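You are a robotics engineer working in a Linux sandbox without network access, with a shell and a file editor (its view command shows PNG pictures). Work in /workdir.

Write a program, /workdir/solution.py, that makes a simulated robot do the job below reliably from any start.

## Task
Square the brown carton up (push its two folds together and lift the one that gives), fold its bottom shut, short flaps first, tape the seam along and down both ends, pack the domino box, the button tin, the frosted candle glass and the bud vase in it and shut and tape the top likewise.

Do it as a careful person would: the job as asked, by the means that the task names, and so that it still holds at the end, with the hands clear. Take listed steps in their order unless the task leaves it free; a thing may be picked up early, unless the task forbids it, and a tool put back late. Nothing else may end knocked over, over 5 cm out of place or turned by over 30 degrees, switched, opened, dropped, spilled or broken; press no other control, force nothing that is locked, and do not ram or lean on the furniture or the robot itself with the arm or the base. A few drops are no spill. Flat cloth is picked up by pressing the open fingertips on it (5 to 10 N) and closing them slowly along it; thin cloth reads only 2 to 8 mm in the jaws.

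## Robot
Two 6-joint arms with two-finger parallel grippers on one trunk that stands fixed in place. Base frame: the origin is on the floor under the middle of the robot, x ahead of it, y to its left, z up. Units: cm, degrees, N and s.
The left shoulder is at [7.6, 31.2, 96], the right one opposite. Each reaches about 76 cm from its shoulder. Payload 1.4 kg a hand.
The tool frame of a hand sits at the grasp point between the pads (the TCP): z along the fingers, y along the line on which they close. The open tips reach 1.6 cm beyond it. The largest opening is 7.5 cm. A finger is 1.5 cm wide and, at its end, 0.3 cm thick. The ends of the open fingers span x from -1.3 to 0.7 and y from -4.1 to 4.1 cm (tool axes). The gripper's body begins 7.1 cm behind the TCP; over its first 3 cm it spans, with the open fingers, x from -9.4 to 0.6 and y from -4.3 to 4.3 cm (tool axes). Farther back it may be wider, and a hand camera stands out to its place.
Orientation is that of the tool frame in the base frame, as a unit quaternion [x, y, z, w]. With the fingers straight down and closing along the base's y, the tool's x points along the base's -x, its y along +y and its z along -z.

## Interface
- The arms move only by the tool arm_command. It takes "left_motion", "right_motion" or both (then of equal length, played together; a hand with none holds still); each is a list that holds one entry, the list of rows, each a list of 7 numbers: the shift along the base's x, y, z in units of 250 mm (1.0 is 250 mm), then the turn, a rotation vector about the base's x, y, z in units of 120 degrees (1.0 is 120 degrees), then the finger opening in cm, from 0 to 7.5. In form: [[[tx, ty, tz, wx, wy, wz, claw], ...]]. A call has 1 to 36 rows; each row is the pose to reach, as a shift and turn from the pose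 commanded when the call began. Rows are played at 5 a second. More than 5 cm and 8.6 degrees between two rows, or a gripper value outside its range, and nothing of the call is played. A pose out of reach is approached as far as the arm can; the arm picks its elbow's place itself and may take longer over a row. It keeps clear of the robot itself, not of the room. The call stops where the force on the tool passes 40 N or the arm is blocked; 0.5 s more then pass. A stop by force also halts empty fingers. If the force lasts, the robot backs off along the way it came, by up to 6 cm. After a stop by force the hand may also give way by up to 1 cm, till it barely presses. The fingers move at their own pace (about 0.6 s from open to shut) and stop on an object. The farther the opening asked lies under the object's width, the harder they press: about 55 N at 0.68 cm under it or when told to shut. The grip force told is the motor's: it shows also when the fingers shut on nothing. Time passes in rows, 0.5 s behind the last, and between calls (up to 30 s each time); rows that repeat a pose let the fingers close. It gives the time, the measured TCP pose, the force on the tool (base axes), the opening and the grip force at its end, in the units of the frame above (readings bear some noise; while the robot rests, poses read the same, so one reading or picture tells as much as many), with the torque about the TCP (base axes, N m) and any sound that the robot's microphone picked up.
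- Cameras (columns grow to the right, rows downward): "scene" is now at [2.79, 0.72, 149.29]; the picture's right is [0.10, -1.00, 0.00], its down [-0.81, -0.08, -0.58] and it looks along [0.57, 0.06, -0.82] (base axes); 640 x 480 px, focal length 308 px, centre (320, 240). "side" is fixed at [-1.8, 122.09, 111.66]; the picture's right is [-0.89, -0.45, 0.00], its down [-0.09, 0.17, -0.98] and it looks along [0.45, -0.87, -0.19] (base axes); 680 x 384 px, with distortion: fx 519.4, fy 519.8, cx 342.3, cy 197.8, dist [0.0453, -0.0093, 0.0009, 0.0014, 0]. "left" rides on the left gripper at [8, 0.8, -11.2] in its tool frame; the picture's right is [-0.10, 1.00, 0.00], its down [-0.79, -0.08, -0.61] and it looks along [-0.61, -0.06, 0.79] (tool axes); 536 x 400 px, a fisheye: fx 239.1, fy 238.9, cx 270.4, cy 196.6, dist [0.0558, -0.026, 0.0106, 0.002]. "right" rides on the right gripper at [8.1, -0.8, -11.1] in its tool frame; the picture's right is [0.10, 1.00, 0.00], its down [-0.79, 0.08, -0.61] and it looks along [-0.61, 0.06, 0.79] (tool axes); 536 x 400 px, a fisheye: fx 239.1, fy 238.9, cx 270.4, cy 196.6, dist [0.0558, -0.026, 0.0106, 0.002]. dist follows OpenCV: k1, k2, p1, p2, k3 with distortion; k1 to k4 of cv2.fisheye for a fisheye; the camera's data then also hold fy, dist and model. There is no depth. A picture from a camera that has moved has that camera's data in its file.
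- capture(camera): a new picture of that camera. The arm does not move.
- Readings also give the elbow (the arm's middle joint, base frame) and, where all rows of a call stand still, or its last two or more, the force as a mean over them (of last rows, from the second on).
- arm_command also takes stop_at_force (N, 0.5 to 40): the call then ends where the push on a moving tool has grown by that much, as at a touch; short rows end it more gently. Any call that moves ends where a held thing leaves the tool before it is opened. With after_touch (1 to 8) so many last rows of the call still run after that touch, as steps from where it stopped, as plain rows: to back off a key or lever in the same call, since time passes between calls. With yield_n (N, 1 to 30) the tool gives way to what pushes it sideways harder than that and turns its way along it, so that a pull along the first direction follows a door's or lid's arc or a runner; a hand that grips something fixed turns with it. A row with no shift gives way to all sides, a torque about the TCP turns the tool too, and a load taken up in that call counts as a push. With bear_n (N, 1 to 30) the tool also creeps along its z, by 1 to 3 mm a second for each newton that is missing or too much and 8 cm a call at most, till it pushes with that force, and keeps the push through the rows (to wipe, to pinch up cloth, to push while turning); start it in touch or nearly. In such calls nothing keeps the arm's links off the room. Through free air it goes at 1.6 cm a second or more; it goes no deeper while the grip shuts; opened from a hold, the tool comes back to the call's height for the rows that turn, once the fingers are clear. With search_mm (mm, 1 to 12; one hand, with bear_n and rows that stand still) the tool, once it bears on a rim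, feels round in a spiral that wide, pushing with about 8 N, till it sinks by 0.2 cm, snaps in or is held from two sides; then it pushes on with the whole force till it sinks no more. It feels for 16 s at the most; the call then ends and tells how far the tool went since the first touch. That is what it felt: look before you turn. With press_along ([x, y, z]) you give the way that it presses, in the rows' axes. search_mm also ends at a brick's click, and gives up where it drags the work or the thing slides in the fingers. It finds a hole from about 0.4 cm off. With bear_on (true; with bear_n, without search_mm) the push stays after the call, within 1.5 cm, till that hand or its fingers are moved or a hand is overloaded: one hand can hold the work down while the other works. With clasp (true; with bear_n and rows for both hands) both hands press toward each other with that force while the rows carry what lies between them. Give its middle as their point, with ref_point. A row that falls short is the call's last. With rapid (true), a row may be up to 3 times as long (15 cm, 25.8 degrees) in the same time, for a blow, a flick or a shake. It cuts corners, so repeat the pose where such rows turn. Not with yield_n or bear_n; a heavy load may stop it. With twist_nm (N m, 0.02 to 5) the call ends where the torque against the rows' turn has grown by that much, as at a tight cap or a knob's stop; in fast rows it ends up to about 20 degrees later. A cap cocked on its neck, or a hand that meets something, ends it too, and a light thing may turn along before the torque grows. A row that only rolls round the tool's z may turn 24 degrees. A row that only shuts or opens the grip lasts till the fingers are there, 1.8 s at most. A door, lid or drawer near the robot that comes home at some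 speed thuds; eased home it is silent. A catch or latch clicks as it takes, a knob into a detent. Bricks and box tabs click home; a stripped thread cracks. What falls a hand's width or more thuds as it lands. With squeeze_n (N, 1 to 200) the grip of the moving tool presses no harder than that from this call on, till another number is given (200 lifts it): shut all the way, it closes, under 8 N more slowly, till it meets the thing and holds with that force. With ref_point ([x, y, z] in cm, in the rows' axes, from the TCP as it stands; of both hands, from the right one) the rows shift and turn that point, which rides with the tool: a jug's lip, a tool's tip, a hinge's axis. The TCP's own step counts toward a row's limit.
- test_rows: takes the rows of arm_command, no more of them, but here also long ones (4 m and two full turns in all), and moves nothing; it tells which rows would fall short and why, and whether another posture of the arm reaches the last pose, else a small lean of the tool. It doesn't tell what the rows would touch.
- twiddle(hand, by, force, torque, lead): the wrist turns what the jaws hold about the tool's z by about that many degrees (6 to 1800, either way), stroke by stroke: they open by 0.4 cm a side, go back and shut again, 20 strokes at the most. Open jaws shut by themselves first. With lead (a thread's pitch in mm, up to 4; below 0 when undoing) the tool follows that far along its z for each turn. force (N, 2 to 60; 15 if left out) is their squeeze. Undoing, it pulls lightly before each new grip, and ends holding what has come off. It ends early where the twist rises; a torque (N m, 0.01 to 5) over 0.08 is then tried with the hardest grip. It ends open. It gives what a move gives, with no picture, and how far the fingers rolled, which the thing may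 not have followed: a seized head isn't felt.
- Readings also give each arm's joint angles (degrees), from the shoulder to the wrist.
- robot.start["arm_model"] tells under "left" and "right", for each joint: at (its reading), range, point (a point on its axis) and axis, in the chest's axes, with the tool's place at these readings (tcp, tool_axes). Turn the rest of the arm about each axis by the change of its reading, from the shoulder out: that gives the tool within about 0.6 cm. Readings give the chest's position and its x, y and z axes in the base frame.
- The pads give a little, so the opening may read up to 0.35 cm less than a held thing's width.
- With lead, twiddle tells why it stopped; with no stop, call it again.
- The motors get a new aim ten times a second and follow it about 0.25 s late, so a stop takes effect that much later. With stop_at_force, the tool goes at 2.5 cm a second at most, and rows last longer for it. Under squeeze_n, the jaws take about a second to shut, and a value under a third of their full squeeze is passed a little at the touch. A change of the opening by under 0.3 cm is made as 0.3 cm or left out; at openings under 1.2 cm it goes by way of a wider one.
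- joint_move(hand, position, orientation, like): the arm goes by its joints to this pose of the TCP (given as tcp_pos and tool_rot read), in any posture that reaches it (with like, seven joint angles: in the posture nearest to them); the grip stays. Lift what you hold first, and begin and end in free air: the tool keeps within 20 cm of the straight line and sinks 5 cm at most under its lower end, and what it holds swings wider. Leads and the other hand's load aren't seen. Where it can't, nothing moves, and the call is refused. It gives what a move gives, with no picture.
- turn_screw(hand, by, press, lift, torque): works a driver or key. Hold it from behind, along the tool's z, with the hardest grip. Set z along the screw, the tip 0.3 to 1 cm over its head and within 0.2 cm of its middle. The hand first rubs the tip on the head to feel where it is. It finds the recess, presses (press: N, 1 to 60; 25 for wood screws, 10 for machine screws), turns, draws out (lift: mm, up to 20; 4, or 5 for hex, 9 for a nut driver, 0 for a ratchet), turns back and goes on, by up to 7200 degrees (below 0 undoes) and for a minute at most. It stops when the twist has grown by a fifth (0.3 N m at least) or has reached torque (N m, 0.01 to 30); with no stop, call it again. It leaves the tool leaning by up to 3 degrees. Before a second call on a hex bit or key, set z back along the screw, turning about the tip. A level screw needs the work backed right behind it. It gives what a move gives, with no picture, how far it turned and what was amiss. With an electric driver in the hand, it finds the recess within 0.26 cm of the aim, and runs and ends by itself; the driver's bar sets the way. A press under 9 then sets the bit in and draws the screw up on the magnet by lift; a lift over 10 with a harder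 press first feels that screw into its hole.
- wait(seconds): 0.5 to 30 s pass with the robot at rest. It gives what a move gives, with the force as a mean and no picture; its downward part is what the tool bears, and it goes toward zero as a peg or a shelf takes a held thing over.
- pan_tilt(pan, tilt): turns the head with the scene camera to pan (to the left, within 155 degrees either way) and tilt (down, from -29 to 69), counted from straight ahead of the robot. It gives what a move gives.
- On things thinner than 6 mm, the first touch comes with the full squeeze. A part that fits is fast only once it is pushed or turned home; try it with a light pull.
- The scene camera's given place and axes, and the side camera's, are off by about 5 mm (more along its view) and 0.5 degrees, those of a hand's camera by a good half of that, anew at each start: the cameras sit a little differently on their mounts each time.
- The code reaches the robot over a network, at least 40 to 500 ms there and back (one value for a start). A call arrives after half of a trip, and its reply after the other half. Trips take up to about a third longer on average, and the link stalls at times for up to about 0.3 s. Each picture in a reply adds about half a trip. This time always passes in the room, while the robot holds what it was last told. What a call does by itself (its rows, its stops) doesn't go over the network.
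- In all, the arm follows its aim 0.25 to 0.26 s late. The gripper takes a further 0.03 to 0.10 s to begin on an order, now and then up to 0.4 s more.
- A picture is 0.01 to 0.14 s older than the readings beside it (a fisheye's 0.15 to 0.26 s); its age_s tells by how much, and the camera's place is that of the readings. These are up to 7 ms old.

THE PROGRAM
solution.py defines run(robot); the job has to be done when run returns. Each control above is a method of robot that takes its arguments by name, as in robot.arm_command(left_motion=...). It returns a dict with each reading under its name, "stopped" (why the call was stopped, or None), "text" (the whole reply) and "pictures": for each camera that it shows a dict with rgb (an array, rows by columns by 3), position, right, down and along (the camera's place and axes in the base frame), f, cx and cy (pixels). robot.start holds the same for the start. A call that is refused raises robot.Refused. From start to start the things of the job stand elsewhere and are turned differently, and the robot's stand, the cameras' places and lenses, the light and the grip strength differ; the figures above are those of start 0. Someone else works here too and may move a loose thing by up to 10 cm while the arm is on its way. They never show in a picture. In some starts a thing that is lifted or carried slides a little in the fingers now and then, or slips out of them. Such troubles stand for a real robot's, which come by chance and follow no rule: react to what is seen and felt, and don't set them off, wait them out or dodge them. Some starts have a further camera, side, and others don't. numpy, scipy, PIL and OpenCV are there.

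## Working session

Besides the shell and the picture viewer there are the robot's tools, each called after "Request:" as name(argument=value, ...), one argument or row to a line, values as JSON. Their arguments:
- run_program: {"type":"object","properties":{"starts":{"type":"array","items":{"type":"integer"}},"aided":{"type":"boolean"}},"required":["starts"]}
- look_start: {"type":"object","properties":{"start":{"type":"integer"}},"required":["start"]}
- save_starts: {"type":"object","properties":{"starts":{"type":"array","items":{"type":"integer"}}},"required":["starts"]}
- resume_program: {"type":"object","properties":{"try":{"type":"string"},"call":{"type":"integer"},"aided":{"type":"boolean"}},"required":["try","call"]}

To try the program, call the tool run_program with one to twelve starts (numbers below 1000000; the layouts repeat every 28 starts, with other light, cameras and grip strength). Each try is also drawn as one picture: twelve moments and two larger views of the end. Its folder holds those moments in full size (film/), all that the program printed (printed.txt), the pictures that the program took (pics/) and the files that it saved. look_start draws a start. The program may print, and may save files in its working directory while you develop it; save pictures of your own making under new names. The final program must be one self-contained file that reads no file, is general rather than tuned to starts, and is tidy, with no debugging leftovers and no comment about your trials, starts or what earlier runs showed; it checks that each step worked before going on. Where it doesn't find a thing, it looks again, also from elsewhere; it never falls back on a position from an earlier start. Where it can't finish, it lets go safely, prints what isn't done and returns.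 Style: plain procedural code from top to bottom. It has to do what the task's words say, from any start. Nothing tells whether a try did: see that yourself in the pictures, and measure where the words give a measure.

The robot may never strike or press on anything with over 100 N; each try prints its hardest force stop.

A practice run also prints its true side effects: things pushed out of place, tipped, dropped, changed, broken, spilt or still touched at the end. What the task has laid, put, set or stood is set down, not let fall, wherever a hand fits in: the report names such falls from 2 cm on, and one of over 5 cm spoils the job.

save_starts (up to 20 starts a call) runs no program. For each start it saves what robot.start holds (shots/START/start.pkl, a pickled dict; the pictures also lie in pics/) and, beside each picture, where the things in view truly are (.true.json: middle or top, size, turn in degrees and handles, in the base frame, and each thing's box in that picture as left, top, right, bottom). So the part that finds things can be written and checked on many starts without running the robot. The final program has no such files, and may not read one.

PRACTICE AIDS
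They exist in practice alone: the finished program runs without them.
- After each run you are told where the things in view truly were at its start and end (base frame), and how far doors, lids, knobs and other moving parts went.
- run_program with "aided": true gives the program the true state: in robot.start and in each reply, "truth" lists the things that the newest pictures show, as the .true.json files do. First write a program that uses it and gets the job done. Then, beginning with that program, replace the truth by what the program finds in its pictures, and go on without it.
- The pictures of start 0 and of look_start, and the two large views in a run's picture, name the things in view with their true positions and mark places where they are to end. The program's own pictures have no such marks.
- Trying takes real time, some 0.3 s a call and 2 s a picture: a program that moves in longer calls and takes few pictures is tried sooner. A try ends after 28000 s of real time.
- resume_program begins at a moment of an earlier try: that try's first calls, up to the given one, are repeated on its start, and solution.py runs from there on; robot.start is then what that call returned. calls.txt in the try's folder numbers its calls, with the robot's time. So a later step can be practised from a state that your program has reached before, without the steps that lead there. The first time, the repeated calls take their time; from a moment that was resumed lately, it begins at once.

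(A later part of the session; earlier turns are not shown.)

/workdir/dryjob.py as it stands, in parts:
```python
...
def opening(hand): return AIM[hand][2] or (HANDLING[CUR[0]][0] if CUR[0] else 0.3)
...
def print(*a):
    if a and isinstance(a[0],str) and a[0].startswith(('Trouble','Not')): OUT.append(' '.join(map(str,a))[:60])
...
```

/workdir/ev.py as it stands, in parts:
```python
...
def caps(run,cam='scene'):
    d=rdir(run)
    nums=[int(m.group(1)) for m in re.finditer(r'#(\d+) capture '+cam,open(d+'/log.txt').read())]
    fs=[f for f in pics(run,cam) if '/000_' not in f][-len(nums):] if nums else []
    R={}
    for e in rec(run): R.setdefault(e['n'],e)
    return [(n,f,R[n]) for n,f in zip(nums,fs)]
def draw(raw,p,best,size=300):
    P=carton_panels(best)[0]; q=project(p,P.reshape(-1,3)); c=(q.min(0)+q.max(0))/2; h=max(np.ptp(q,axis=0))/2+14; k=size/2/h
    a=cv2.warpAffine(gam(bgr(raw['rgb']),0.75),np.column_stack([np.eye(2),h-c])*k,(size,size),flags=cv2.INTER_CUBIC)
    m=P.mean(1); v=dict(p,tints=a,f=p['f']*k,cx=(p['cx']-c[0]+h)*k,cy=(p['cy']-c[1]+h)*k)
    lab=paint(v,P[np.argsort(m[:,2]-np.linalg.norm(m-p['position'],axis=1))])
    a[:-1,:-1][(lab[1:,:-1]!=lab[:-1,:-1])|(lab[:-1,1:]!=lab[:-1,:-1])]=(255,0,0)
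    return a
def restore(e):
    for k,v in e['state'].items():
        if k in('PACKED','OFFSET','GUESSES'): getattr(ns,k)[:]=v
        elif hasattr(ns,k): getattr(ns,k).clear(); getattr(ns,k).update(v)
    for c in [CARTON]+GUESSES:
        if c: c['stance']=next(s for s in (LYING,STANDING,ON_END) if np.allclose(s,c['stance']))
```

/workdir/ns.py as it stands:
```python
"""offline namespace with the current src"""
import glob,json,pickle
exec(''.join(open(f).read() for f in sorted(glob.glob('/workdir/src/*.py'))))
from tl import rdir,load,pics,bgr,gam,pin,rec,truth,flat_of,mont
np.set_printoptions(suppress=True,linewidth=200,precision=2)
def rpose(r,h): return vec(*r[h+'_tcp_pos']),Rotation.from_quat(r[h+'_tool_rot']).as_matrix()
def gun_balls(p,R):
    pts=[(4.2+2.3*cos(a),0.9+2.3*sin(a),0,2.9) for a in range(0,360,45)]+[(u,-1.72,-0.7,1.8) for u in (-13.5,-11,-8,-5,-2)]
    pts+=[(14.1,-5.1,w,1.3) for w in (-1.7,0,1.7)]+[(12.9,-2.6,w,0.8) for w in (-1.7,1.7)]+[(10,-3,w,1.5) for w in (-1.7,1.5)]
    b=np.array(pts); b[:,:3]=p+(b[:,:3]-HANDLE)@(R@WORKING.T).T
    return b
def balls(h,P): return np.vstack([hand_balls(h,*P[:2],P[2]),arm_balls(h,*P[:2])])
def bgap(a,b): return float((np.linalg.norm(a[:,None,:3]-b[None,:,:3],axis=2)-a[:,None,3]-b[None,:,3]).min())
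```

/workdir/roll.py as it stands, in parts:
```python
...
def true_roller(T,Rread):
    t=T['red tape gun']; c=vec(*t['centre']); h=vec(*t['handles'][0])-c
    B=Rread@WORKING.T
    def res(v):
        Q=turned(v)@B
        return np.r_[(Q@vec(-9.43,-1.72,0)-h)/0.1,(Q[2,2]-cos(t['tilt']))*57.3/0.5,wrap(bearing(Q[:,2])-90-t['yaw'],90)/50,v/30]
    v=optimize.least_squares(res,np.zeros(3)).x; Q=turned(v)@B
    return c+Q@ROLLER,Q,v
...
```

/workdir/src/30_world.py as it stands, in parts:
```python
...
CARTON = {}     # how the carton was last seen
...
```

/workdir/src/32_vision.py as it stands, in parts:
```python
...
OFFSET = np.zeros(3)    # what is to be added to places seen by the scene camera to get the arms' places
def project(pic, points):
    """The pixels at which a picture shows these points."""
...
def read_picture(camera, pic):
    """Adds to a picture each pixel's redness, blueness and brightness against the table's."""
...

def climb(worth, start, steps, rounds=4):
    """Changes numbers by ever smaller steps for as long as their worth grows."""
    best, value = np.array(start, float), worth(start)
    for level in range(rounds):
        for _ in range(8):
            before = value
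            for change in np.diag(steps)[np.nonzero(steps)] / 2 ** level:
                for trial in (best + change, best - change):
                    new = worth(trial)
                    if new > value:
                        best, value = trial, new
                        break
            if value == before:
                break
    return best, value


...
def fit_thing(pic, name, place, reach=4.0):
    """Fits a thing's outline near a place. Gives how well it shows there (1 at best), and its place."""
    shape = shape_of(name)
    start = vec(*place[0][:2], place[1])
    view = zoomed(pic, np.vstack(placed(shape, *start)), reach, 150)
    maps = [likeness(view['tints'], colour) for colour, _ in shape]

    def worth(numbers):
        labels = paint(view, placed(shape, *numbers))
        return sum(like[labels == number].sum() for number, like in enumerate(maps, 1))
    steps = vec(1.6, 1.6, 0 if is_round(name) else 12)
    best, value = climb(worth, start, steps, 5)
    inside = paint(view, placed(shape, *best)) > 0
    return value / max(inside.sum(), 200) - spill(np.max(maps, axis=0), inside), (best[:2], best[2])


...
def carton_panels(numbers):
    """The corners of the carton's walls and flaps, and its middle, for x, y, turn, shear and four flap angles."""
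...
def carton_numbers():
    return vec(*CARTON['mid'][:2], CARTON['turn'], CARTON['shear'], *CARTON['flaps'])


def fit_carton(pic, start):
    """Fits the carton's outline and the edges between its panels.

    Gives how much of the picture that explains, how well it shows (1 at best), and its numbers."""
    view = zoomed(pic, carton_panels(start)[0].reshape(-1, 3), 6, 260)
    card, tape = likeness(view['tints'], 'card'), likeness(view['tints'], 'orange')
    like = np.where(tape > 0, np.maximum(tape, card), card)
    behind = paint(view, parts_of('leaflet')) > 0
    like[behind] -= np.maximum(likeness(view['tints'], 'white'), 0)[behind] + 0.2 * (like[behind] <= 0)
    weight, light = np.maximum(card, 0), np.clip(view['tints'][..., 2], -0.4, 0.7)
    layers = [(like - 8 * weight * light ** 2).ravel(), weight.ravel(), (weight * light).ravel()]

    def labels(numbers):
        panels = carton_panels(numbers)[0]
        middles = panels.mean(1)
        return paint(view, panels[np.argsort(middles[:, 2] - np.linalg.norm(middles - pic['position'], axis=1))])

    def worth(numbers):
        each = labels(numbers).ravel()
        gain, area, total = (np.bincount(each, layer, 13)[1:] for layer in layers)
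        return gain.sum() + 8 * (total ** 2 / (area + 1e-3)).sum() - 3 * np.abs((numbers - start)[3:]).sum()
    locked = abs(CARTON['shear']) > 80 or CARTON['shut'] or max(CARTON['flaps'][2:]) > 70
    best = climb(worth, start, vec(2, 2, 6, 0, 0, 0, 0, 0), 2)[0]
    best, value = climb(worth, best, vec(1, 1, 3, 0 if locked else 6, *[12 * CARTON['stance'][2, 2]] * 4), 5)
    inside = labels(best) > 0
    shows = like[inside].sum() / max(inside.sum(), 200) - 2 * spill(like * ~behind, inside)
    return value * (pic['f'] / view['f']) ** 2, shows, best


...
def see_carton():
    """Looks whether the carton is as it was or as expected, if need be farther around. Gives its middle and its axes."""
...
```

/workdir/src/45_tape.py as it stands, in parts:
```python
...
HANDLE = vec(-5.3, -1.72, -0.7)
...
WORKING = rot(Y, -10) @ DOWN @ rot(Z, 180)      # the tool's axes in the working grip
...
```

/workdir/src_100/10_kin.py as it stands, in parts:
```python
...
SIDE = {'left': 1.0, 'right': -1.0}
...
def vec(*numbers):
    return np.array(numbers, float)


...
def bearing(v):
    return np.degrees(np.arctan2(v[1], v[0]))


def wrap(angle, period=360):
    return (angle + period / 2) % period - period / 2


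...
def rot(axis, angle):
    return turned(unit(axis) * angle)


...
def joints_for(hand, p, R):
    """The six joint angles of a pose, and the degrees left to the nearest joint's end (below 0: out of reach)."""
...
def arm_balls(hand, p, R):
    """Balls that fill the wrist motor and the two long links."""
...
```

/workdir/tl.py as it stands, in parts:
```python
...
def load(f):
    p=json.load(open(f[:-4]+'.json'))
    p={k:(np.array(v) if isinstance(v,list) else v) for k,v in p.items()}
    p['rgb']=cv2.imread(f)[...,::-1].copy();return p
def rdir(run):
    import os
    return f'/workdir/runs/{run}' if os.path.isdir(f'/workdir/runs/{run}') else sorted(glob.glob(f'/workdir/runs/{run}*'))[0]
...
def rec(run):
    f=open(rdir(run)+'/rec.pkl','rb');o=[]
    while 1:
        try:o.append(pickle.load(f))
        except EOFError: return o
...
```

```bash
cd /workdir && cat > t.py <<'EOF'
from ev import *
for e in rec('102_start30'):
    if e['n'] in (8,218): 
        t=e['truth']['red tape gun']; print(t, rot(Z,-t['yaw'])@(vec(*t['handles'][0])-t['centre']))
C=caps('102_start30','right')
ims=[]
for n,f,e in C:
    if 215<n<225:
        raw=load(f); a=gam(bgr(raw['rgb']),0.75); ims.append(a)
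n,f,e=[c for c in caps('102_start30') if c[0]==230][0]
restore(e); raw=load(f); p=read_picture('scene',raw); P,R=rpose(e['r'],'right')
B=R@WORKING.T
q=project(p,(P+B@(vec(8,-2,0)-HANDLE))[None]); c=q[0]; h=60; k=400/2/h
a=cv2.warpAffine(gam(bgr(raw['rgb']),0.75),np.column_stack([np.eye(2),h-c])*k,(400,400),flags=cv2.INTER_CUBIC)
ims.append(a)
cv2.imwrite('v/a.png',np.hstack(ims))
EOF
./py t.py
```

```text
{'name': 'red tape gun', 'centre': [54.9, -40.8, 76.9], 'size': [30.7, 12.5, 5.8], 'yaw': 6.0, 'tilt': 0, 'foot_top_z': [74.0, 79.8], 'handles': [[45.7, -43.5, 76.9]]} [-9.43 -1.72  0.  ]
{'name': 'red tape gun', 'centre': [54.9, -40.8, 76.9], 'size': [30.7, 12.5, 5.8], 'yaw': 6.0, 'tilt': 0, 'foot_top_z': [74.0, 79.8], 'handles': [[45.7, -43.5, 76.9]]} [-9.43 -1.72  0.  ]
{'name': 'red tape gun', 'centre': [47.6, -45.9, 76.9], 'size': [30.7, 12.5, 5.8], 'yaw': 36.0, 'tilt': 0, 'foot_top_z': [74.0, 79.8], 'handles': [[41.1, -52.8, 76.9]]} [-9.31 -1.76  0.  ]
```

View /workdir/v/a.png

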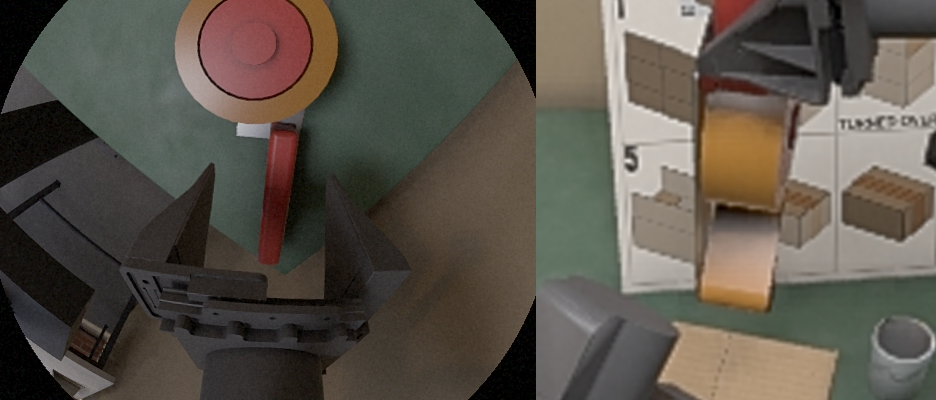

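```bash
cd /workdir && cat > t.py <<'EOF'
import os
from roll import *
import glob
rows=[]
for d in sorted(glob.glob('runs/0[6-9]*')+glob.glob('runs/10*')):
    run=os.path.basename(d)
    if not os.path.exists(d+'/rec.pkl'): continue
    seen=set(); prev=None; out=[]
    for e in rec(run):
        n=e['n']; T=e.get('truth',{})
        if n in seen or 'red tape gun' not in T or 'brown carton back wall' not in T or 'brown carton' not in T or T['red tape gun']['tilt']<70: continue
        seen.add(n)
        if 'fresh' in e and 'red tape gun' not in e['fresh']: continue
        f,k=vec(*T['brown carton']['centre']),vec(*T['brown carton back wall']['centre']); m=(f+k)/2
        A=rot(Z,80+wrap(bearing(k-f)-80,180))
        r,Q,v=true_roller(T,rpose(e['r'],'right')[1]); r=A.T@(r-m)
        t=e['r'].get('text',''); h='R'*t.count('rip,')+('R' if re.search(r'heard:.*rip\b(?!,)',t) else '')+('S' if 'snap' in t else '')
        where='top' if abs(r[1])<11.5 and r[2]<6.7 else 'far' if -12.9<r[1]<-12 and r[2]<5.5 else 'near' if 12<r[1]<12.9 and r[2]<5.5 else None
        if where: out.append('%s%.1f%s'%(where[0] if where!=prev else '',r[0],h)); 
        prev=where
    if len(out)>3: print(run[:3],' '.join(out)[:330])
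EOF
./py t.py
```

```text
060 f0.8 t-0.3R -0.3R 0.1R 0.1R 0.1R
061 f0.3R 0.9R t1.4R 0.6 0.5 -0.0R 0.1R 0.1R 0.1 0.1 0.1 -0.3R -0.2
062 t0.1 0.1 0.4RR -0.1RR -0.1RR n-1.3 -1.5 -0.4 -0.2 n0.9 0.9
066 t-10.3 f-1.0 t0.1 -1.3 -1.2 -0.6 -1.4 -1.3 -1.3 -1.3 -1.3 -1.3 -1.3 -1.0RRRRS -1.0RRRRS -1.0RRRRS -1.4R -1.8 t-1.7 -1.6 -1.6
067 f-0.7 -0.5 -0.5 -0.5R -0.7 -0.4R t-0.5 -0.5 f-1.2 -1.8 -1.8 -1.8 t0.6R 0.6R 0.6 0.5 -0.2 -1.2RRRR -1.9 -2.0 -2.3 -2.1 n-3.0 t-1.9 t-2.6 -1.8 -1.5 -1.5 -1.3 -1.4R -1.4 t-1.9 -1.4R -1.0 -1.0
068 f-0.4R -0.6R -0.6 t-0.4R t-0.5R -0.5 -1.3R -1.3 -1.3 -1.3 -1.4RS -1.4RR n-1.5 n-0.5 -0.9 -1.1 -1.1 -1.0R -1.0 -1.3 -1.8R -1.8 -1.8 -1.7S
070 f-0.5 -0.6 -0.6R -0.6 -0.2 -0.3 -0.3 t-0.4R -0.7 -0.7 -1.3 -1.3 -1.3 -1.3 -1.4 -1.6S -1.9 -1.8 n-1.0 -0.6 -1.1 -0.5R -0.7R -0.8 -1.0 0.2S
071 t-0.4R -0.5 -1.2 -1.1 -1.1 -1.1 -1.2 -1.3S -1.4 -1.4 n-1.6 -1.1R -1.3R -1.5R -1.7 -1.0S
072 t-1.4 -1.2RR t-2.0 -1.8 t-1.9 -1.5 t-1.8 -1.8 t-1.9 -1.3 t-1.7 -1.6 t-2.0 -1.5 t-1.7 -1.4 t-1.9 -1.6 t-1.7 -1.8 t1.7R 2.0 t1.4R 2.3
073 t-1.4 -1.6 t-2.0 -1.2 t-1.6 -1.1
074 t-0.5R -0.5R t-0.8R -0.4R t-0.6 -0.3
090 f-1.1 -1.1 -1.0 -1.1R -1.0R -0.8 -0.7 -0.6 -0.6 -0.7 t0.1 f-3.5R -3.7 -3.3 -3.3 -3.3 -3.4
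091 f-1.1 -1.1 -1.1 -1.0R -0.8R -0.7 -0.6 -0.4 -0.5 -0.6 t0.0 -0.4R -0.4 -0.5R -0.6R -0.6R -0.6R -0.6
092 f-0.9 -0.9 -0.9 -0.7R -0.6R -0.7 -0.6 -0.4 -0.5 -0.4 t0.0R -0.7 -0.8 -0.7R -0.7R -0.7R -0.7R -0.7 -0.7 -0.8 -0.8RR -0.9R -0.8R -0.8R n0.1 0.6R 0.8R 0.4R 0.6 0.6S
096 f-1.1R -0.9R -0.7 -0.5RS -0.5R -0.4 0.1 0.1 -0.4 -0.4 t0.5R -0.0 -0.4 -0.2R -0.5R -0.5R -0.5R -0.5 -0.5 -0.5 -0.6RR -0.8R -0.8R -0.8R n-0.8R -0.1 0.8R 0.5R -0.2RS -0.2 -0.2S
102 f-0.3 -0.3R -0.1 0.3R 0.6 0.4 0.5 t0.9 0.4R -0.2 0.0R 0.0R 0.0R -0.0 -0.0 -0.0 0.4RR 0.4R 0.3R 0.3R t-0.9R f0.1 0.1 0.1R 0.3 0.8 0.8 0.7 0.7 t0.7 0.2 0.4R 0.8R 0.8R 0.7 0.6 0.6 0.4RR 0.1R 0.1R 0.1R n1.1 1.7 1.8 1.4 1.3 1.2S f-1.4 -1.4 -1.5 -2.0 f-2.6 -4.8 -4.8 -4.6 -4.6 f-23.9 t-23.8 -24.8 -24.5 -17.1 -15.8 -16.3 -17.1 f-13.9 t-
```

```bash
cd /workdir
sed -n '/MARK 13 seal/,$p' runs/102_start5/log.txt | cut -c1-210 | head -60
```

```text
MARK 13 seal  213 t=398
#214 capture scene
    see 5679/0.93 (1) [45.3 -1.3 86.6] turn 73.0 shear -2.0 flaps [46.0, 50.0, 89.0, 91.0] ERR [-1. -0. -0.] 0.1 max 1.1
     wall 87.4 bot 48 45 90 - [46.2 -1.2 86.6] 71.0
#215 capture scene
    look box [-0.9, -0.3] -0; tin [-1.1, -0.2] -2; vase [-1.1, -0.5]; glass UNSEEN [-0.9, -0.3]; tall [-0.9, -0.0] -4; short [-0.9, 0.0] 0; gun [-1.3, -0.4] 1
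#216 t=406 | R [ 38.  -51.4  82.8] e[-0.4 -0.3  0. ] r[ 1. -0.  0.] F[ 1. -0. -2.] g7.50  
#217 capture right
hand sees tape gun 5.1 [ 1.7 -0.1] -6.0
#218 t=408 | R [ 38.4 -51.6  82. ] e[-0.4  0.1  6.1] r[ 1. -1.  1.] F[ 16.   2. -32.] g7.50 stopped in row 3 (right hand): the arm was blocked; the commanded pose is now the measured ['the right forearm leant o
IN seal:1545 take:748
Trouble: stopped in row 3 (right hand): the arm was blocked; the commanded pose is now the measured one
#219 t=411 | L [ 29.6  41.9 109.3] e[ 0.3 -0.1  5.3] r[ 0. -2. -1.] F[  9.   3. -31.] g7.50 | R [ 37.6 -51.   87.9] e[ -0.4   0.9 -16.1] r[2. 8. 1.] F[-26.  -9.  69.] g7.50 stopped in row 10 (right hand): the a
Trouble: stopped in row 10 (right hand): the arm was blocked (forearm on something outside); the commanded pose is now the measured one
#220 t=413 | L [ 28.8  42.1 112.8] e[0.2 0.2 8.8] r[ 1. -8.  0.] F[ 18.   6. -46.] g7.50 | R [ 37.  -50.4  92.4] e[ -0.3   1.  -11.6] r[2. 9. 1.] F[-15.  -8.  50.] g7.50 stopped in row 10 (right hand): the arm 
Trouble: stopped in row 10 (right hand): the arm was blocked (forearm on something outside); the commanded pose is now the measured one
#221 t=416 | L [ 27.5  41.9 111.4] e[-0.1 -0.1  7.4] r[ 0. -3. -0.] F[ 19.   6. -39.] g7.50 | R [ 36.2 -49.2  99.2] e[-0.6  1.6 -4.8] r[ 3. 11.  2.] F[-2. -6. 21.] g7.50 stopped in row 13 (right hand): the arm 
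Trouble: stopped in row 13 (right hand): the arm was blocked; the commanded pose is now the measured one
#222 t=419 | L [ 26.5  41.5 114.2] e[ 0.3 -0.4 10.2] r[-0. -1. -1.] F[ 26.   7. -50.] g7.50 | R [ 36.  -48.8 100.6] e[ 0.   1.  -3.4] r[1. 9. 1.] F[-3. -4. 16.] g7.50 stopped in row 8 (right hand): the arm was 
Trouble: stopped in row 8 (right hand): the arm was blocked; the commanded pose is now the measured one
#223 t=421 | L [ 26.1  42.  115.9] e[ 1.   0.5 11.9] r[ 1. -7.  0.] F[ 30.   9. -51.] g7.50 | R [ 35.9 -48.6 102.1] e[ 0.3  0.9 -1.9] r[0. 5. 0.] F[-3. -2. 10.] g7.50 stopped in row 8 (right hand): the arm was 
Trouble: stopped in row 8 (right hand): the arm was blocked; the commanded pose is now the measured one
#224 t=425 | L [ 24.1  42.  103.5] e[-0.3  0.  -0.5] r[-0.  2.  1.] F[ 0. -1.  2.] g7.50 | R [ 34.8 -48.3 104.2] e[-0.6  0.9  0.2] r[ 1.  2. -0.] F[ 2. -1. -0.] g7.50  ['the right forearm leant on something, up
#225 t=430 | L [ 29.7  42.1 105.5] e[-0.3  0.1 -0.5] r[-0.  2.  1.] F[ 0. -1.  3.] g7.50 | R [ 30.2 -42.2 105.3] e[ 0.2 -0.3 -0.7] r[ 0. -1. -2.] F[-2.  0.  4.] g7.50  ['the right forearm leant on something, up
MARK 14 move_gun gun home 225 t=430
#226 capture scene
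    look box [-1.0, -0.3] 0; tin [-1.1, -0.2] -2; vase [-1.1, -0.5]; glass UNSEEN [-0.9, -0.3]; tall [-0.9, -0.0] -4; short [-0.9, 0.0] 0; gun [-1.2, -0.3] 1
#227 t=434 | R [ 35.7 -53.1  82.1] e[-0.2 -0.2 -0.7] r[ 0. -1. -1.] F[-0.  1.  4.] g7.50  
#228 capture right
hand sees tape gun 6.3 [ 1.9 -0.1] -6.0
#229 t=436 | R [ 36.3 -53.8  75.7] e[ 0.  -0.3 -0.2] r[-0. -1. -1.] F[-0.  0.  1.] g7.50  
#230 t=438 | R [ 35.4 -53.   75.6] e[-0.8  0.5 -0.3] r[ 1.  1. -1.] F[ 1. -1.  1.] g2.18  
width tape gun 21.8
    red tape gun c=[42.3, -45.6, 76.9] y=40.0 t=1
#231 t=439 | R [ 36.3 -53.6  79.2] e[-0.  -0.  -0.7] r[ 0. -1. -1.] F[-0.  1.  4.] g2.18  
#232 t=441 | R [ 41.  -44.2  79.4] e[ 0.4 -0.3  0.5] r[-0. -2.  1.] F[-1.  0. -2.] g2.17  
#233 t=443 | R [ 41.2 -44.1  79.2] e[ 0.6 -0.2  3.3] r[-0. -3. -0.] F[  0.  -2. -15.] g2.17  
#234 t=444 | R [ 40.8 -44.2  78.6] e[ 0.2 -0.3  2.9] r[-1. -1. -0.] F[  0.  -1. -14.] g2.17  
#235 t=444 | R [ 40.9 -44.7  75.7] e[ 0.3 -0.8  0. ] r[-2. -1. -0.] F[-0.  1.  1.] g6.90 stopped in row 1 (right hand): the force on the tool passed its limit at 128 N (the readin 
IN move_gun:1432 release:763 grip:282
Trouble: stopped in row 1 (right hand): the force on the tool passed its limit at 128 N (the readings are from after the stop); the commanded pose is now the measured one
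#236 t=449 | L [ 28.9  42.3 103.5] e[-0.   0.2 -0.5] r[0. 1. 1.] F[-0. -1.  4.] g7.50 | R [ 39.8 -43.7 103.8] e[-0.1  0.6 -0.2] r[1. 0. 0.] F[ 0. -1.  0.] g7.50  
#237 t=450 | L [ 29.8  42.1 105.7] e[-0.2  0.1 -0.3] r[-0.  1.  1.] F[-0. -0.  2.] g7.50 | R [ 29.7 -41.5 106.1] e[-0.3  0.5  0.1] r[0. 0. 0.] F[ 1. -0. -1.] g7.50  
MARK 14 move_gun gun home 237 t=450
#238 capture scene
    look box [-1.0, -0.3] 0; tin [-1.1, -0.2] -2; vase [-1.1, -0.5]; glass UNSEEN [-0.9, -0.3]; tall [-0.9, -0.0] -4; short [-0.9, 0.0] -0; gun [-1.3, -0.4] 0
Not done: taping the bottom, turning the carton over, packing the domino box, packing the button tin, packing the bud vase, packing the frosted candle glass, folding the short top flaps, folding the long top fl
END 238 t=450
```

```bash
cd /workdir && grep -E '^#(218|219|221|224|225) ' runs/102_start5/log.txt | sed 's/.*\[\(.the\)/\1/' | cut -c1-330; cat > t.py <<'EOF'
from ev import *
from ns import *
for e in rec('102_start5'):
    if e['n'] in (216,218,219,220,221,223,225,232,233):
        r=e['r']; p,R=rpose(r,'right'); b=arm_balls('right',p,R); q=joints_for('right',p,R)[0]
        print(e['n'],p,'q',q.round(0),'read',r['right_joint angles'],'elbow',r['right_elbow'],'ymin',(b[:,1]-b[:,3]).min().round(1),'zmin',(b[:,2]-b[:,3]).min().round(1))
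        if e['n']==218: print(r['text'][-420:]); print(e['state']['EDGES'],e['state']['PLACES'],e['state']['OFFSET'])
EOF
./py t.py; grep calib runs/102_start*/log.txt; ls runs/102_start5/film
```

```text
'the right forearm leant on something, up to 21 N']
'the right forearm leant on something, up to 19 N']
'the right forearm leant on something, up to 14 N']
'the right forearm leant on something, up to 8 N']
'the right forearm leant on something, up to 7 N']
216 [ 37.98 -51.43  82.84] q [-45.  30. 105.  44.  79.  99.] read [-44.8, 29.8, 0.0, 105.4, 43.8, 79.3, 99.3] elbow [16.71, -40.68, 118.87] ymin -65.6 zmin 91.5
218 [ 38.37 -51.63  82.02] q [-45.  32. 105.  42.  79.  99.] read [-44.7, 31.4, 0.0, 105.0, 42.2, 79.1, 98.7] elbow [17.17, -41.09, 118.49] ymin -65.8 zmin 91.5
 105.0, 42.2, 79.1, 98.7]
right_elbow: [17.17, -41.09, 118.49]
right joints allow a turn about the tool's z of: [10.0, -220.0]
the right forearm leant on something, up to 21 N
chest position: [0.0, 0.02, 95.99]
chest axes: [[1.0, 0.0, 0.0], [0.0, 1.0, -0.0001], [0.0, 0.0001, 1.0]]
head pan, tilt: [0.0, 54.9]
stops so far: 1
stopped in row 3 (right hand): the arm was blocked; the commanded pose is now the measured one
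{'near': np.float64(26.0), 'right': np.float64(-62.0), 'left': np.float64(57.5)} {'flat': array([43.5, -9. , 74. ]), 'folding': array([42. , -3.5]), 'packing': array([43. , -3.5]), 'bottom': (array([46.,  0.]), 76.0), 'top': (array([43.11,  2.  ]), 78.0), 'gun ready': (array([ 41.73, -46.36,   0.7 ]), 30), 'gun home': (array([ 48.8, -41.2]), np.float64(6.75))} [-0.65  0.48  0.  ]
219 [ 37.62 -51.    87.94] q [-45.  26.  99.  57.  79.  98.] read [-44.9, 25.8, 0.0, 98.7, 56.7, 79.2, 97.7] elbow [15.61, -39.48, 119.79] ymin -65.7 zmin 91.5
220 [ 36.98 -50.36  92.36] q [-45.  24.  91.  69.  79.  97.] read [-44.8, 23.7, 0.0, 91.3, 68.8, 79.2, 96.8] elbow [14.88, -38.9, 120.21] ymin -65.6 zmin 91.5
221 [ 36.16 -49.24  99.19] q [-45.  22.  79.  86.  77.  95.] read [-45.4, 21.9, 0.0, 79.0, 85.5, 77.1, 94.7] elbow [14.29, -38.49, 120.5] ymin -65.5 zmin 91.5
223 [ 35.93 -48.58 102.09] q [-48.  17.  82.  84.  70.  90.] read [-48.0, 16.8, 0.0, 81.6, 84.1, 70.0, 90.3] elbow [12.41, -37.2, 121.3] ymin -65.5 zmin 91.5
225 [ 30.21 -42.25 105.32] q [-29.  -7.  94.  74.  81. -25.] read [-28.6, -6.8, 0.0, 94.0, 73.8, 80.7, -24.8] elbow [4.99, -29.49, 122.21] ymin -49.8 zmin 91.5
225 [ 30.21 -42.25 105.32] q [-29.  -7.  94.  74.  81. -25.] read [-28.6, -6.8, 0.0, 94.0, 73.8, 80.7, -24.8] elbow [4.99, -29.49, 122.21] ymin -49.8 zmin 91.5
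232 [ 41.01 -44.2   79.4 ] q [-19.  40.  94.  44.  90. -27.] read [-19.2, 39.8, 0.0, 94.2, 43.7, 89.7, -26.8] elbow [23.9, -36.18, 116.32] ymin -50.1 zmin 91.5
233 [ 41.2  -44.09  79.16] q [-19.  40.  94.  43.  89. -25.] read [-19.2, 40.1, 0.0, 94.3, 43.0, 89.5, -25.5] elbow [23.92, -36.2, 116.2] ymin -50.1 zmin 91.5
runs/102_start30/log.txt:calibrate left [ 1.2 -0.9] 5.6
runs/102_start30/log.txt:calibrate right [ 1.3 -1. ] 8.2
runs/102_start5/log.txt:calibrate left [ 0.1 -0.4] 6.5
runs/102_start5/log.txt:calibrate right [ 1.5 -0.8] 7.0
00_0s.png
01_29s.png
02_76s.png
03_105s.png
04_134s.png
05_180s.png
06_241s.png
07_278s.png
08_341s.png
09_391s.png
10_430s.png
11_451s.png
```

```bash
cd /workdir && cat > t.py <<'EOF'
from ev import *
for e in rec('102_start5'):
    if 229<=e['n']<=236: t=e['truth']['red tape gun']; print(e['n'],t['centre'],t['tilt'],t['handles'],e['r']['right_tcp_pos'])
ims=[]
for run in ('102_start5','102_start30','101_start3'):
    n,f,e=caps(run)[1]; restore(e); OFFSET[:]=0
    raw=load(f); pic=read_picture('scene',raw)
    for hand in SIDE:
        p,R=rpose(e['r'],hand); g=e['r'][hand+'_gripper_width']
        edge = ((0.6, 1.6, 0.3), (-0.8, 1.6, 0.3), (-2.3, 0, 0.75), (-7.0, -4.8, 2.0), (0.6, -4.8, 2.0))
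        fingers = [p + np.array([(x, side * (g / 2 + y), z - 1.1) for x, z, thick in edge for y in (0, thick)]) @ R.T for side in (1, -1)]
        c=project(pic,p[None])[0]; h=40; k=260/2/h
        a=cv2.warpAffine(gam(bgr(raw['rgb']),0.6),np.column_stack([np.eye(2),h-c])*k,(260,260),flags=cv2.INTER_CUBIC)
        for F in fingers: cv2.polylines(a,[cv2.convexHull(((project(pic,F)-c+h)*k).astype(np.int32))],True,(0,255,255),1)
        ims.append(a)
cv2.imwrite('v/a.png',np.hstack(ims))
EOF
./py t.py; grep -h 'calib' runs/101_start3/log.txt; grep -h -m2 ' look ' runs/101_start3/log.txt runs/102_start5/log.txt runs/102_start30/log.txt | cut -c1-150
```

```text
229 [42.9, -46.3, 76.9] 0 [[36.2, -53.1, 76.9]] [36.32, -53.78, 75.73]
230 [42.3, -45.6, 76.9] 1 [[36.2, -52.9, 77.0]] [35.43, -52.99, 75.6]
231 [43.0, -46.2, 79.9] 4 [[36.9, -53.5, 80.5]] [36.26, -53.56, 79.19]
232 [49.0, -41.2, 76.9] 0 [[40.3, -44.9, 77.0]] [41.01, -44.2, 79.4]
233 [49.3, -41.3, 76.9] 0 [[40.5, -44.8, 76.9]] [41.2, -44.09, 79.16]
234 [49.0, -41.3, 77.3] 6 [[40.2, -44.8, 76.3]] [40.76, -44.18, 78.61]
235 [48.8, -41.4, 76.9] 0 [[39.9, -45.0, 76.9]] [40.86, -44.68, 75.71]
236 [48.8, -41.4, 76.9] 0 [[39.9, -45.0, 76.9]] [39.75, -43.67, 103.85]
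calibrate left [ 0.4 -0.1] 6.8
calibrate right [0.  0.2] 7.6
    look box [0.1, 0.4] 0; tin [0.1, 0.4] -0; vase [0.0, 0.1]; glass [0.1, 0.2]; tall UNSEEN ?; short [0.1, 0.6] 1; gun [-0.1, 0.1] 0
    look box [0.0, 0.3] 0; tin [0.1, 0.4] -0; vase [0.0, -0.0]; glass [0.1, 0.2]; tall [0.1, 0.4] -2; short [0.0, 0.5] 1; gun [-0.1, 0.2] 0
    look box [-0.4, -0.8] -1; tin [-0.4, -0.7] 0; vase [-0.4, -0.9]; glass [-0.3, -0.7]; tall [-0.3, -0.5] -5; short [-0.3, -0.5] -2; gun [-0.5, -0.8]
    look box [-1.0, -0.3] 0; tin [-1.1, -0.2] -2; vase [-1.0, -0.5]; glass [-1.0, -0.3]; tall [-0.9, -0.0] -4; short [-1.0, -0.1] -0; gun [-1.1, -0.4]
    look box [2.1, -0.6] 0; tin [1.9, -0.8] 2; vase [1.6, -1.0]; glass [1.6, -0.9]; tall [1.7, -0.6] -4; short [1.7, -0.6] -0; gun [1.3, -0.7] 0
    look box [0.9, 0.1] 1; tin [0.7, 0.1] 1; vase [0.6, -0.3]; glass [0.6, -0.1]; tall [0.7, 0.2] -2; short [0.7, 0.2] 1; gun [0.4, 0.1] 0
```

View /workdir/v/a.png

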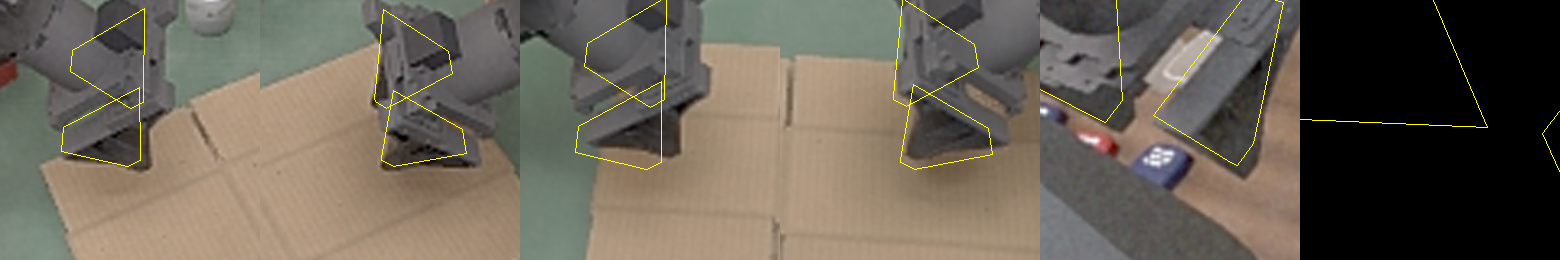

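```bash
cd /workdir
cat > t.py <<'EOF'
from ev import *
ims=[]
R={e['n']:e for e in rec('102_start30')}
for n,f,e in caps('102_start30'):
    if n in (473,484,493,532):
        restore(R[n+1] if R[n+1]['state']['CARTON'] else e); raw=load(f); p=read_picture('scene',raw)
        nums=carton_numbers(); print(n,nums)
        ims.append(draw(raw,p,nums,380))
cv2.imwrite('v/a.png',np.hstack(ims))
EOF
./py t.py
```

```text
473 [43.56 -5.31  5.81 -2.    1.5  -1.5  61.   96.75]
484 [ 45.88  -5.38   3.69  -2.    57.25 -11.25  86.   120.5 ]
493 [ 46.38   1.75  75.88  -2.    44.5    0.75  85.25 166.25]
532 [ 47.06   2.62  81.25  -2.    40.75  43.75  83.   164.75]
```

View /workdir/v/a.png

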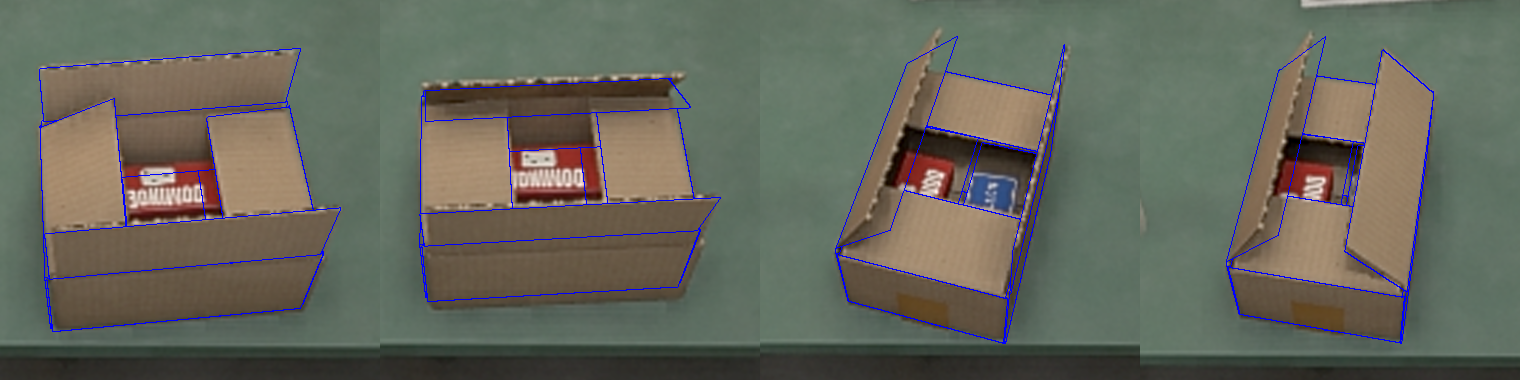

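```bash
cd /workdir && cat > fitset.py <<'EOF'
"""offline test of see_carton on recorded pictures: ./py fitset.py runs... ; exposes samples() and judge()"""
from ev import *
import copy,sys,os,time
def samples(runs):
    out=[]
    for run in runs:
        L=open(rdir(run)+'/log.txt').read().split('\n')
        ns_=[int(a.split()[0][1:]) for a,b in zip(L,L[1:]) if 'capture scene' in a and b.startswith('    see')]
        for n,f,e in caps(run):
            if n in ns_ and e['state']['CARTON'] and (e['state']['GUESSES'] or not out or out[-1][0]!=run): out.append((run,n,f,e))
    return out
def judge(s,fit=None):
    run,n,f,e=s; restore(copy.deepcopy(e)); p=read_picture('scene',load(f))
    ns.picture=lambda c:p
    g=(fit or see_carton).__globals__; g['picture']=lambda c:p
    try: (fit or see_carton)()
    except Trouble: return None
    P=np.array([t['centre'] for k,t in e['truth'].items() if 'carton' in k and 'inside' not in k and k in e['fresh']])
    if len(P)<3: return np.zeros(2),0,0
    M=carton_panels(carton_numbers())[0].mean(1)
    off=np.zeros(3)
    for _ in range(3):
        Q=M[np.linalg.norm((P+off)[:,None]-M,axis=2).argmin(1)]; off=np.median(Q-P,0)
    p,q=(P-P.mean(0))[:,:2],(Q-Q.mean(0))[:,:2]
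    return off[:2],np.degrees(np.arctan2((p[:,0]*q[:,1]-p[:,1]*q[:,0]).sum(),(p*q).sum())),np.linalg.norm(Q-P-off,axis=1).max()
if __name__=='__main__':
    for s in samples(sys.argv[1:]):
        t=time.time(); r=judge(s)
        print(s[0][:3],s[1],'FAIL' if r is None else '%s %.1f max %.1f'%(r[0].round(1),r[1],r[2]),np.round(CARTON['flaps']).astype(int).tolist(),'%.0f'%CARTON['shear'],'%.1fs'%(time.time()-t))
EOF
cat > t.py <<'EOF'
from fitset import *
S=samples(['102_start30','102_start5','101_start30','101_start3','101_start5'])
S=[s for s in S if (s[3]['state']['GUESSES'] or [s[3]['state']['CARTON']])[-1]['stance'][2,2]>0.5 and not (s[0]=='102_start30' and s[1]>590) and not(s[0]=='101_start30' and s[1]>180) and not (s[0]=='101_start5' and s[1]>150)]
src=open('src/32_vision.py').read()
import re
f=re.search(r'^def fit_carton.*?(?=^def )',src,re.S|re.M).group(0)
W,lo,prior=map(float,sys.argv[1:4])
exec(f.replace('8 * ','%g * '%W).replace('-0.4, 0.7','%g, 0.7'%lo).replace('- 3 * np.abs','- %g * np.abs'%prior).replace('return value','globals().setdefault("SH",[]).append(shows); return value').replace("climb(worth, start","climb(worth, start"),ns.__dict__)
exec(re.search(r'^def see_carton.*?(?=^def )',src,re.S|re.M).group(0).replace('> 0.85','> 0.7'),ns.__dict__)
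o=[];bad=[]
for s in S:
    r=judge(s,ns.see_carton)
    if r is None: bad.append('%s/%d FAIL'%(s[0][2:],s[1])); continue
    o.append((abs(r[1]),r[2]))
    if r[2]>0.7 or abs(r[1])>2: bad.append('%s/%d %.1f %.1f %s'%(s[0][2:].replace('_start','.'),s[1],r[1],r[2],np.round(CARTON['flaps']).astype(int).tolist()))
print(sys.argv[1:],len(S),np.mean(o,0),bad)
EOF
(./py t.py 8 -0.4 3 & ./py t.py 4 -0.4 3; wait; ./py t.py 8 -0.1 3 & ./py t.py 4 -0.2 8; wait) 2>&1 | cut -c1-700
```

```text
['8', '-0.4', '3'] 35 [0.49 0.58] ['2.30/468 0.1 0.7 [2, -2, 58, 59]', '2.30/473 0.1 0.9 [2, -2, 61, 97]', '2.30/484 0.0 2.4 [28, -2, 96, 121]', '2.30/493 -3.0 1.1 [45, 1, 86, 166]', '2.30/511 -2.8 1.1 [44, 15, 85, 166]', '1.3/154 -0.1 1.1 [-15, -2, 42, -1]', '1.3/167 -0.2 1.2 [1, -2, 38, 49]', '1.3/172 -0.5 1.0 [0, -4, 88, 99]', '1.5/122 0.4 0.9 [2, 3, 20, -2]', '1.5/145 0.3 0.9 [2, 3, 20, -2]']
['4', '-0.4', '3'] 35 [0.53 0.58] ['2.30/468 0.1 0.7 [2, -2, 58, 59]', '2.30/473 0.1 0.7 [2, -2, 61, 94]', '2.30/484 0.2 2.4 [28, -3, 99, 121]', '2.30/493 -3.2 1.0 [43, 1, 84, 85]', '2.30/511 -3.3 1.0 [42, 14, 84, 166]', '1.30/143 -1.2 0.9 [-24, -1, 22, -1]', '1.3/154 -0.0 1.0 [-15, -2, 42, 0]', '1.3/167 -0.2 1.2 [1, -2, 38, 49]', '1.3/172 0.4 1.2 [1, -3, 86, 104]', '1.5/122 0.4 0.7 [2, 3, 17, -2]', '1.5/145 0.2 1.0 [2, 3, 21, -2]']
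['4', '-0.2', '8'] 35 [0.52 0.62] ['2.30/163 -0.7 0.8 [2, -6, 76, 58]', '2.30/468 0.1 0.7 [2, -2, 58, 58]', '2.30/493 -3.2 1.1 [45, 0, 86, 85]', '2.30/511 -3.1 1.0 [43, 14, 85, 166]', '1.30/143 -1.6 0.9 [-24, 0, 22, 0]', '1.3/154 -0.0 1.1 [-15, -2, 60, 0]', '1.3/167 -0.2 1.2 [1, -2, 39, 49]', '1.3/172 0.4 1.2 [0, -4, 87, 87]', '1.5/122 0.2 3.5 [1, 3, 60, -3]', '1.5/145 0.0 0.9 [2, 4, 20, -2]']
['8', '-0.1', '3'] 35 [0.58 0.64] ['2.30/468 0.1 0.7 [2, -2, 58, 59]', '2.30/473 0.1 0.9 [2, -2, 61, 97]', '2.30/484 0.1 1.0 [28, -3, 92, 99]', '2.30/493 -3.2 1.1 [45, 1, 86, 84]', '2.30/511 -3.1 1.1 [44, 15, 85, 167]', '1.30/143 -1.6 0.9 [-25, 0, 24, -2]', '1.3/154 -0.1 1.0 [-15, -2, 41, 0]', '1.3/167 -0.4 1.3 [-1, -2, 38, 50]', '1.3/172 0.4 1.4 [0, -4, 82, 103]', '1.5/122 0.6 3.5 [2, 3, 60, -3]', '1.5/145 0.2 1.0 [2, 3, 20, -2]']
```

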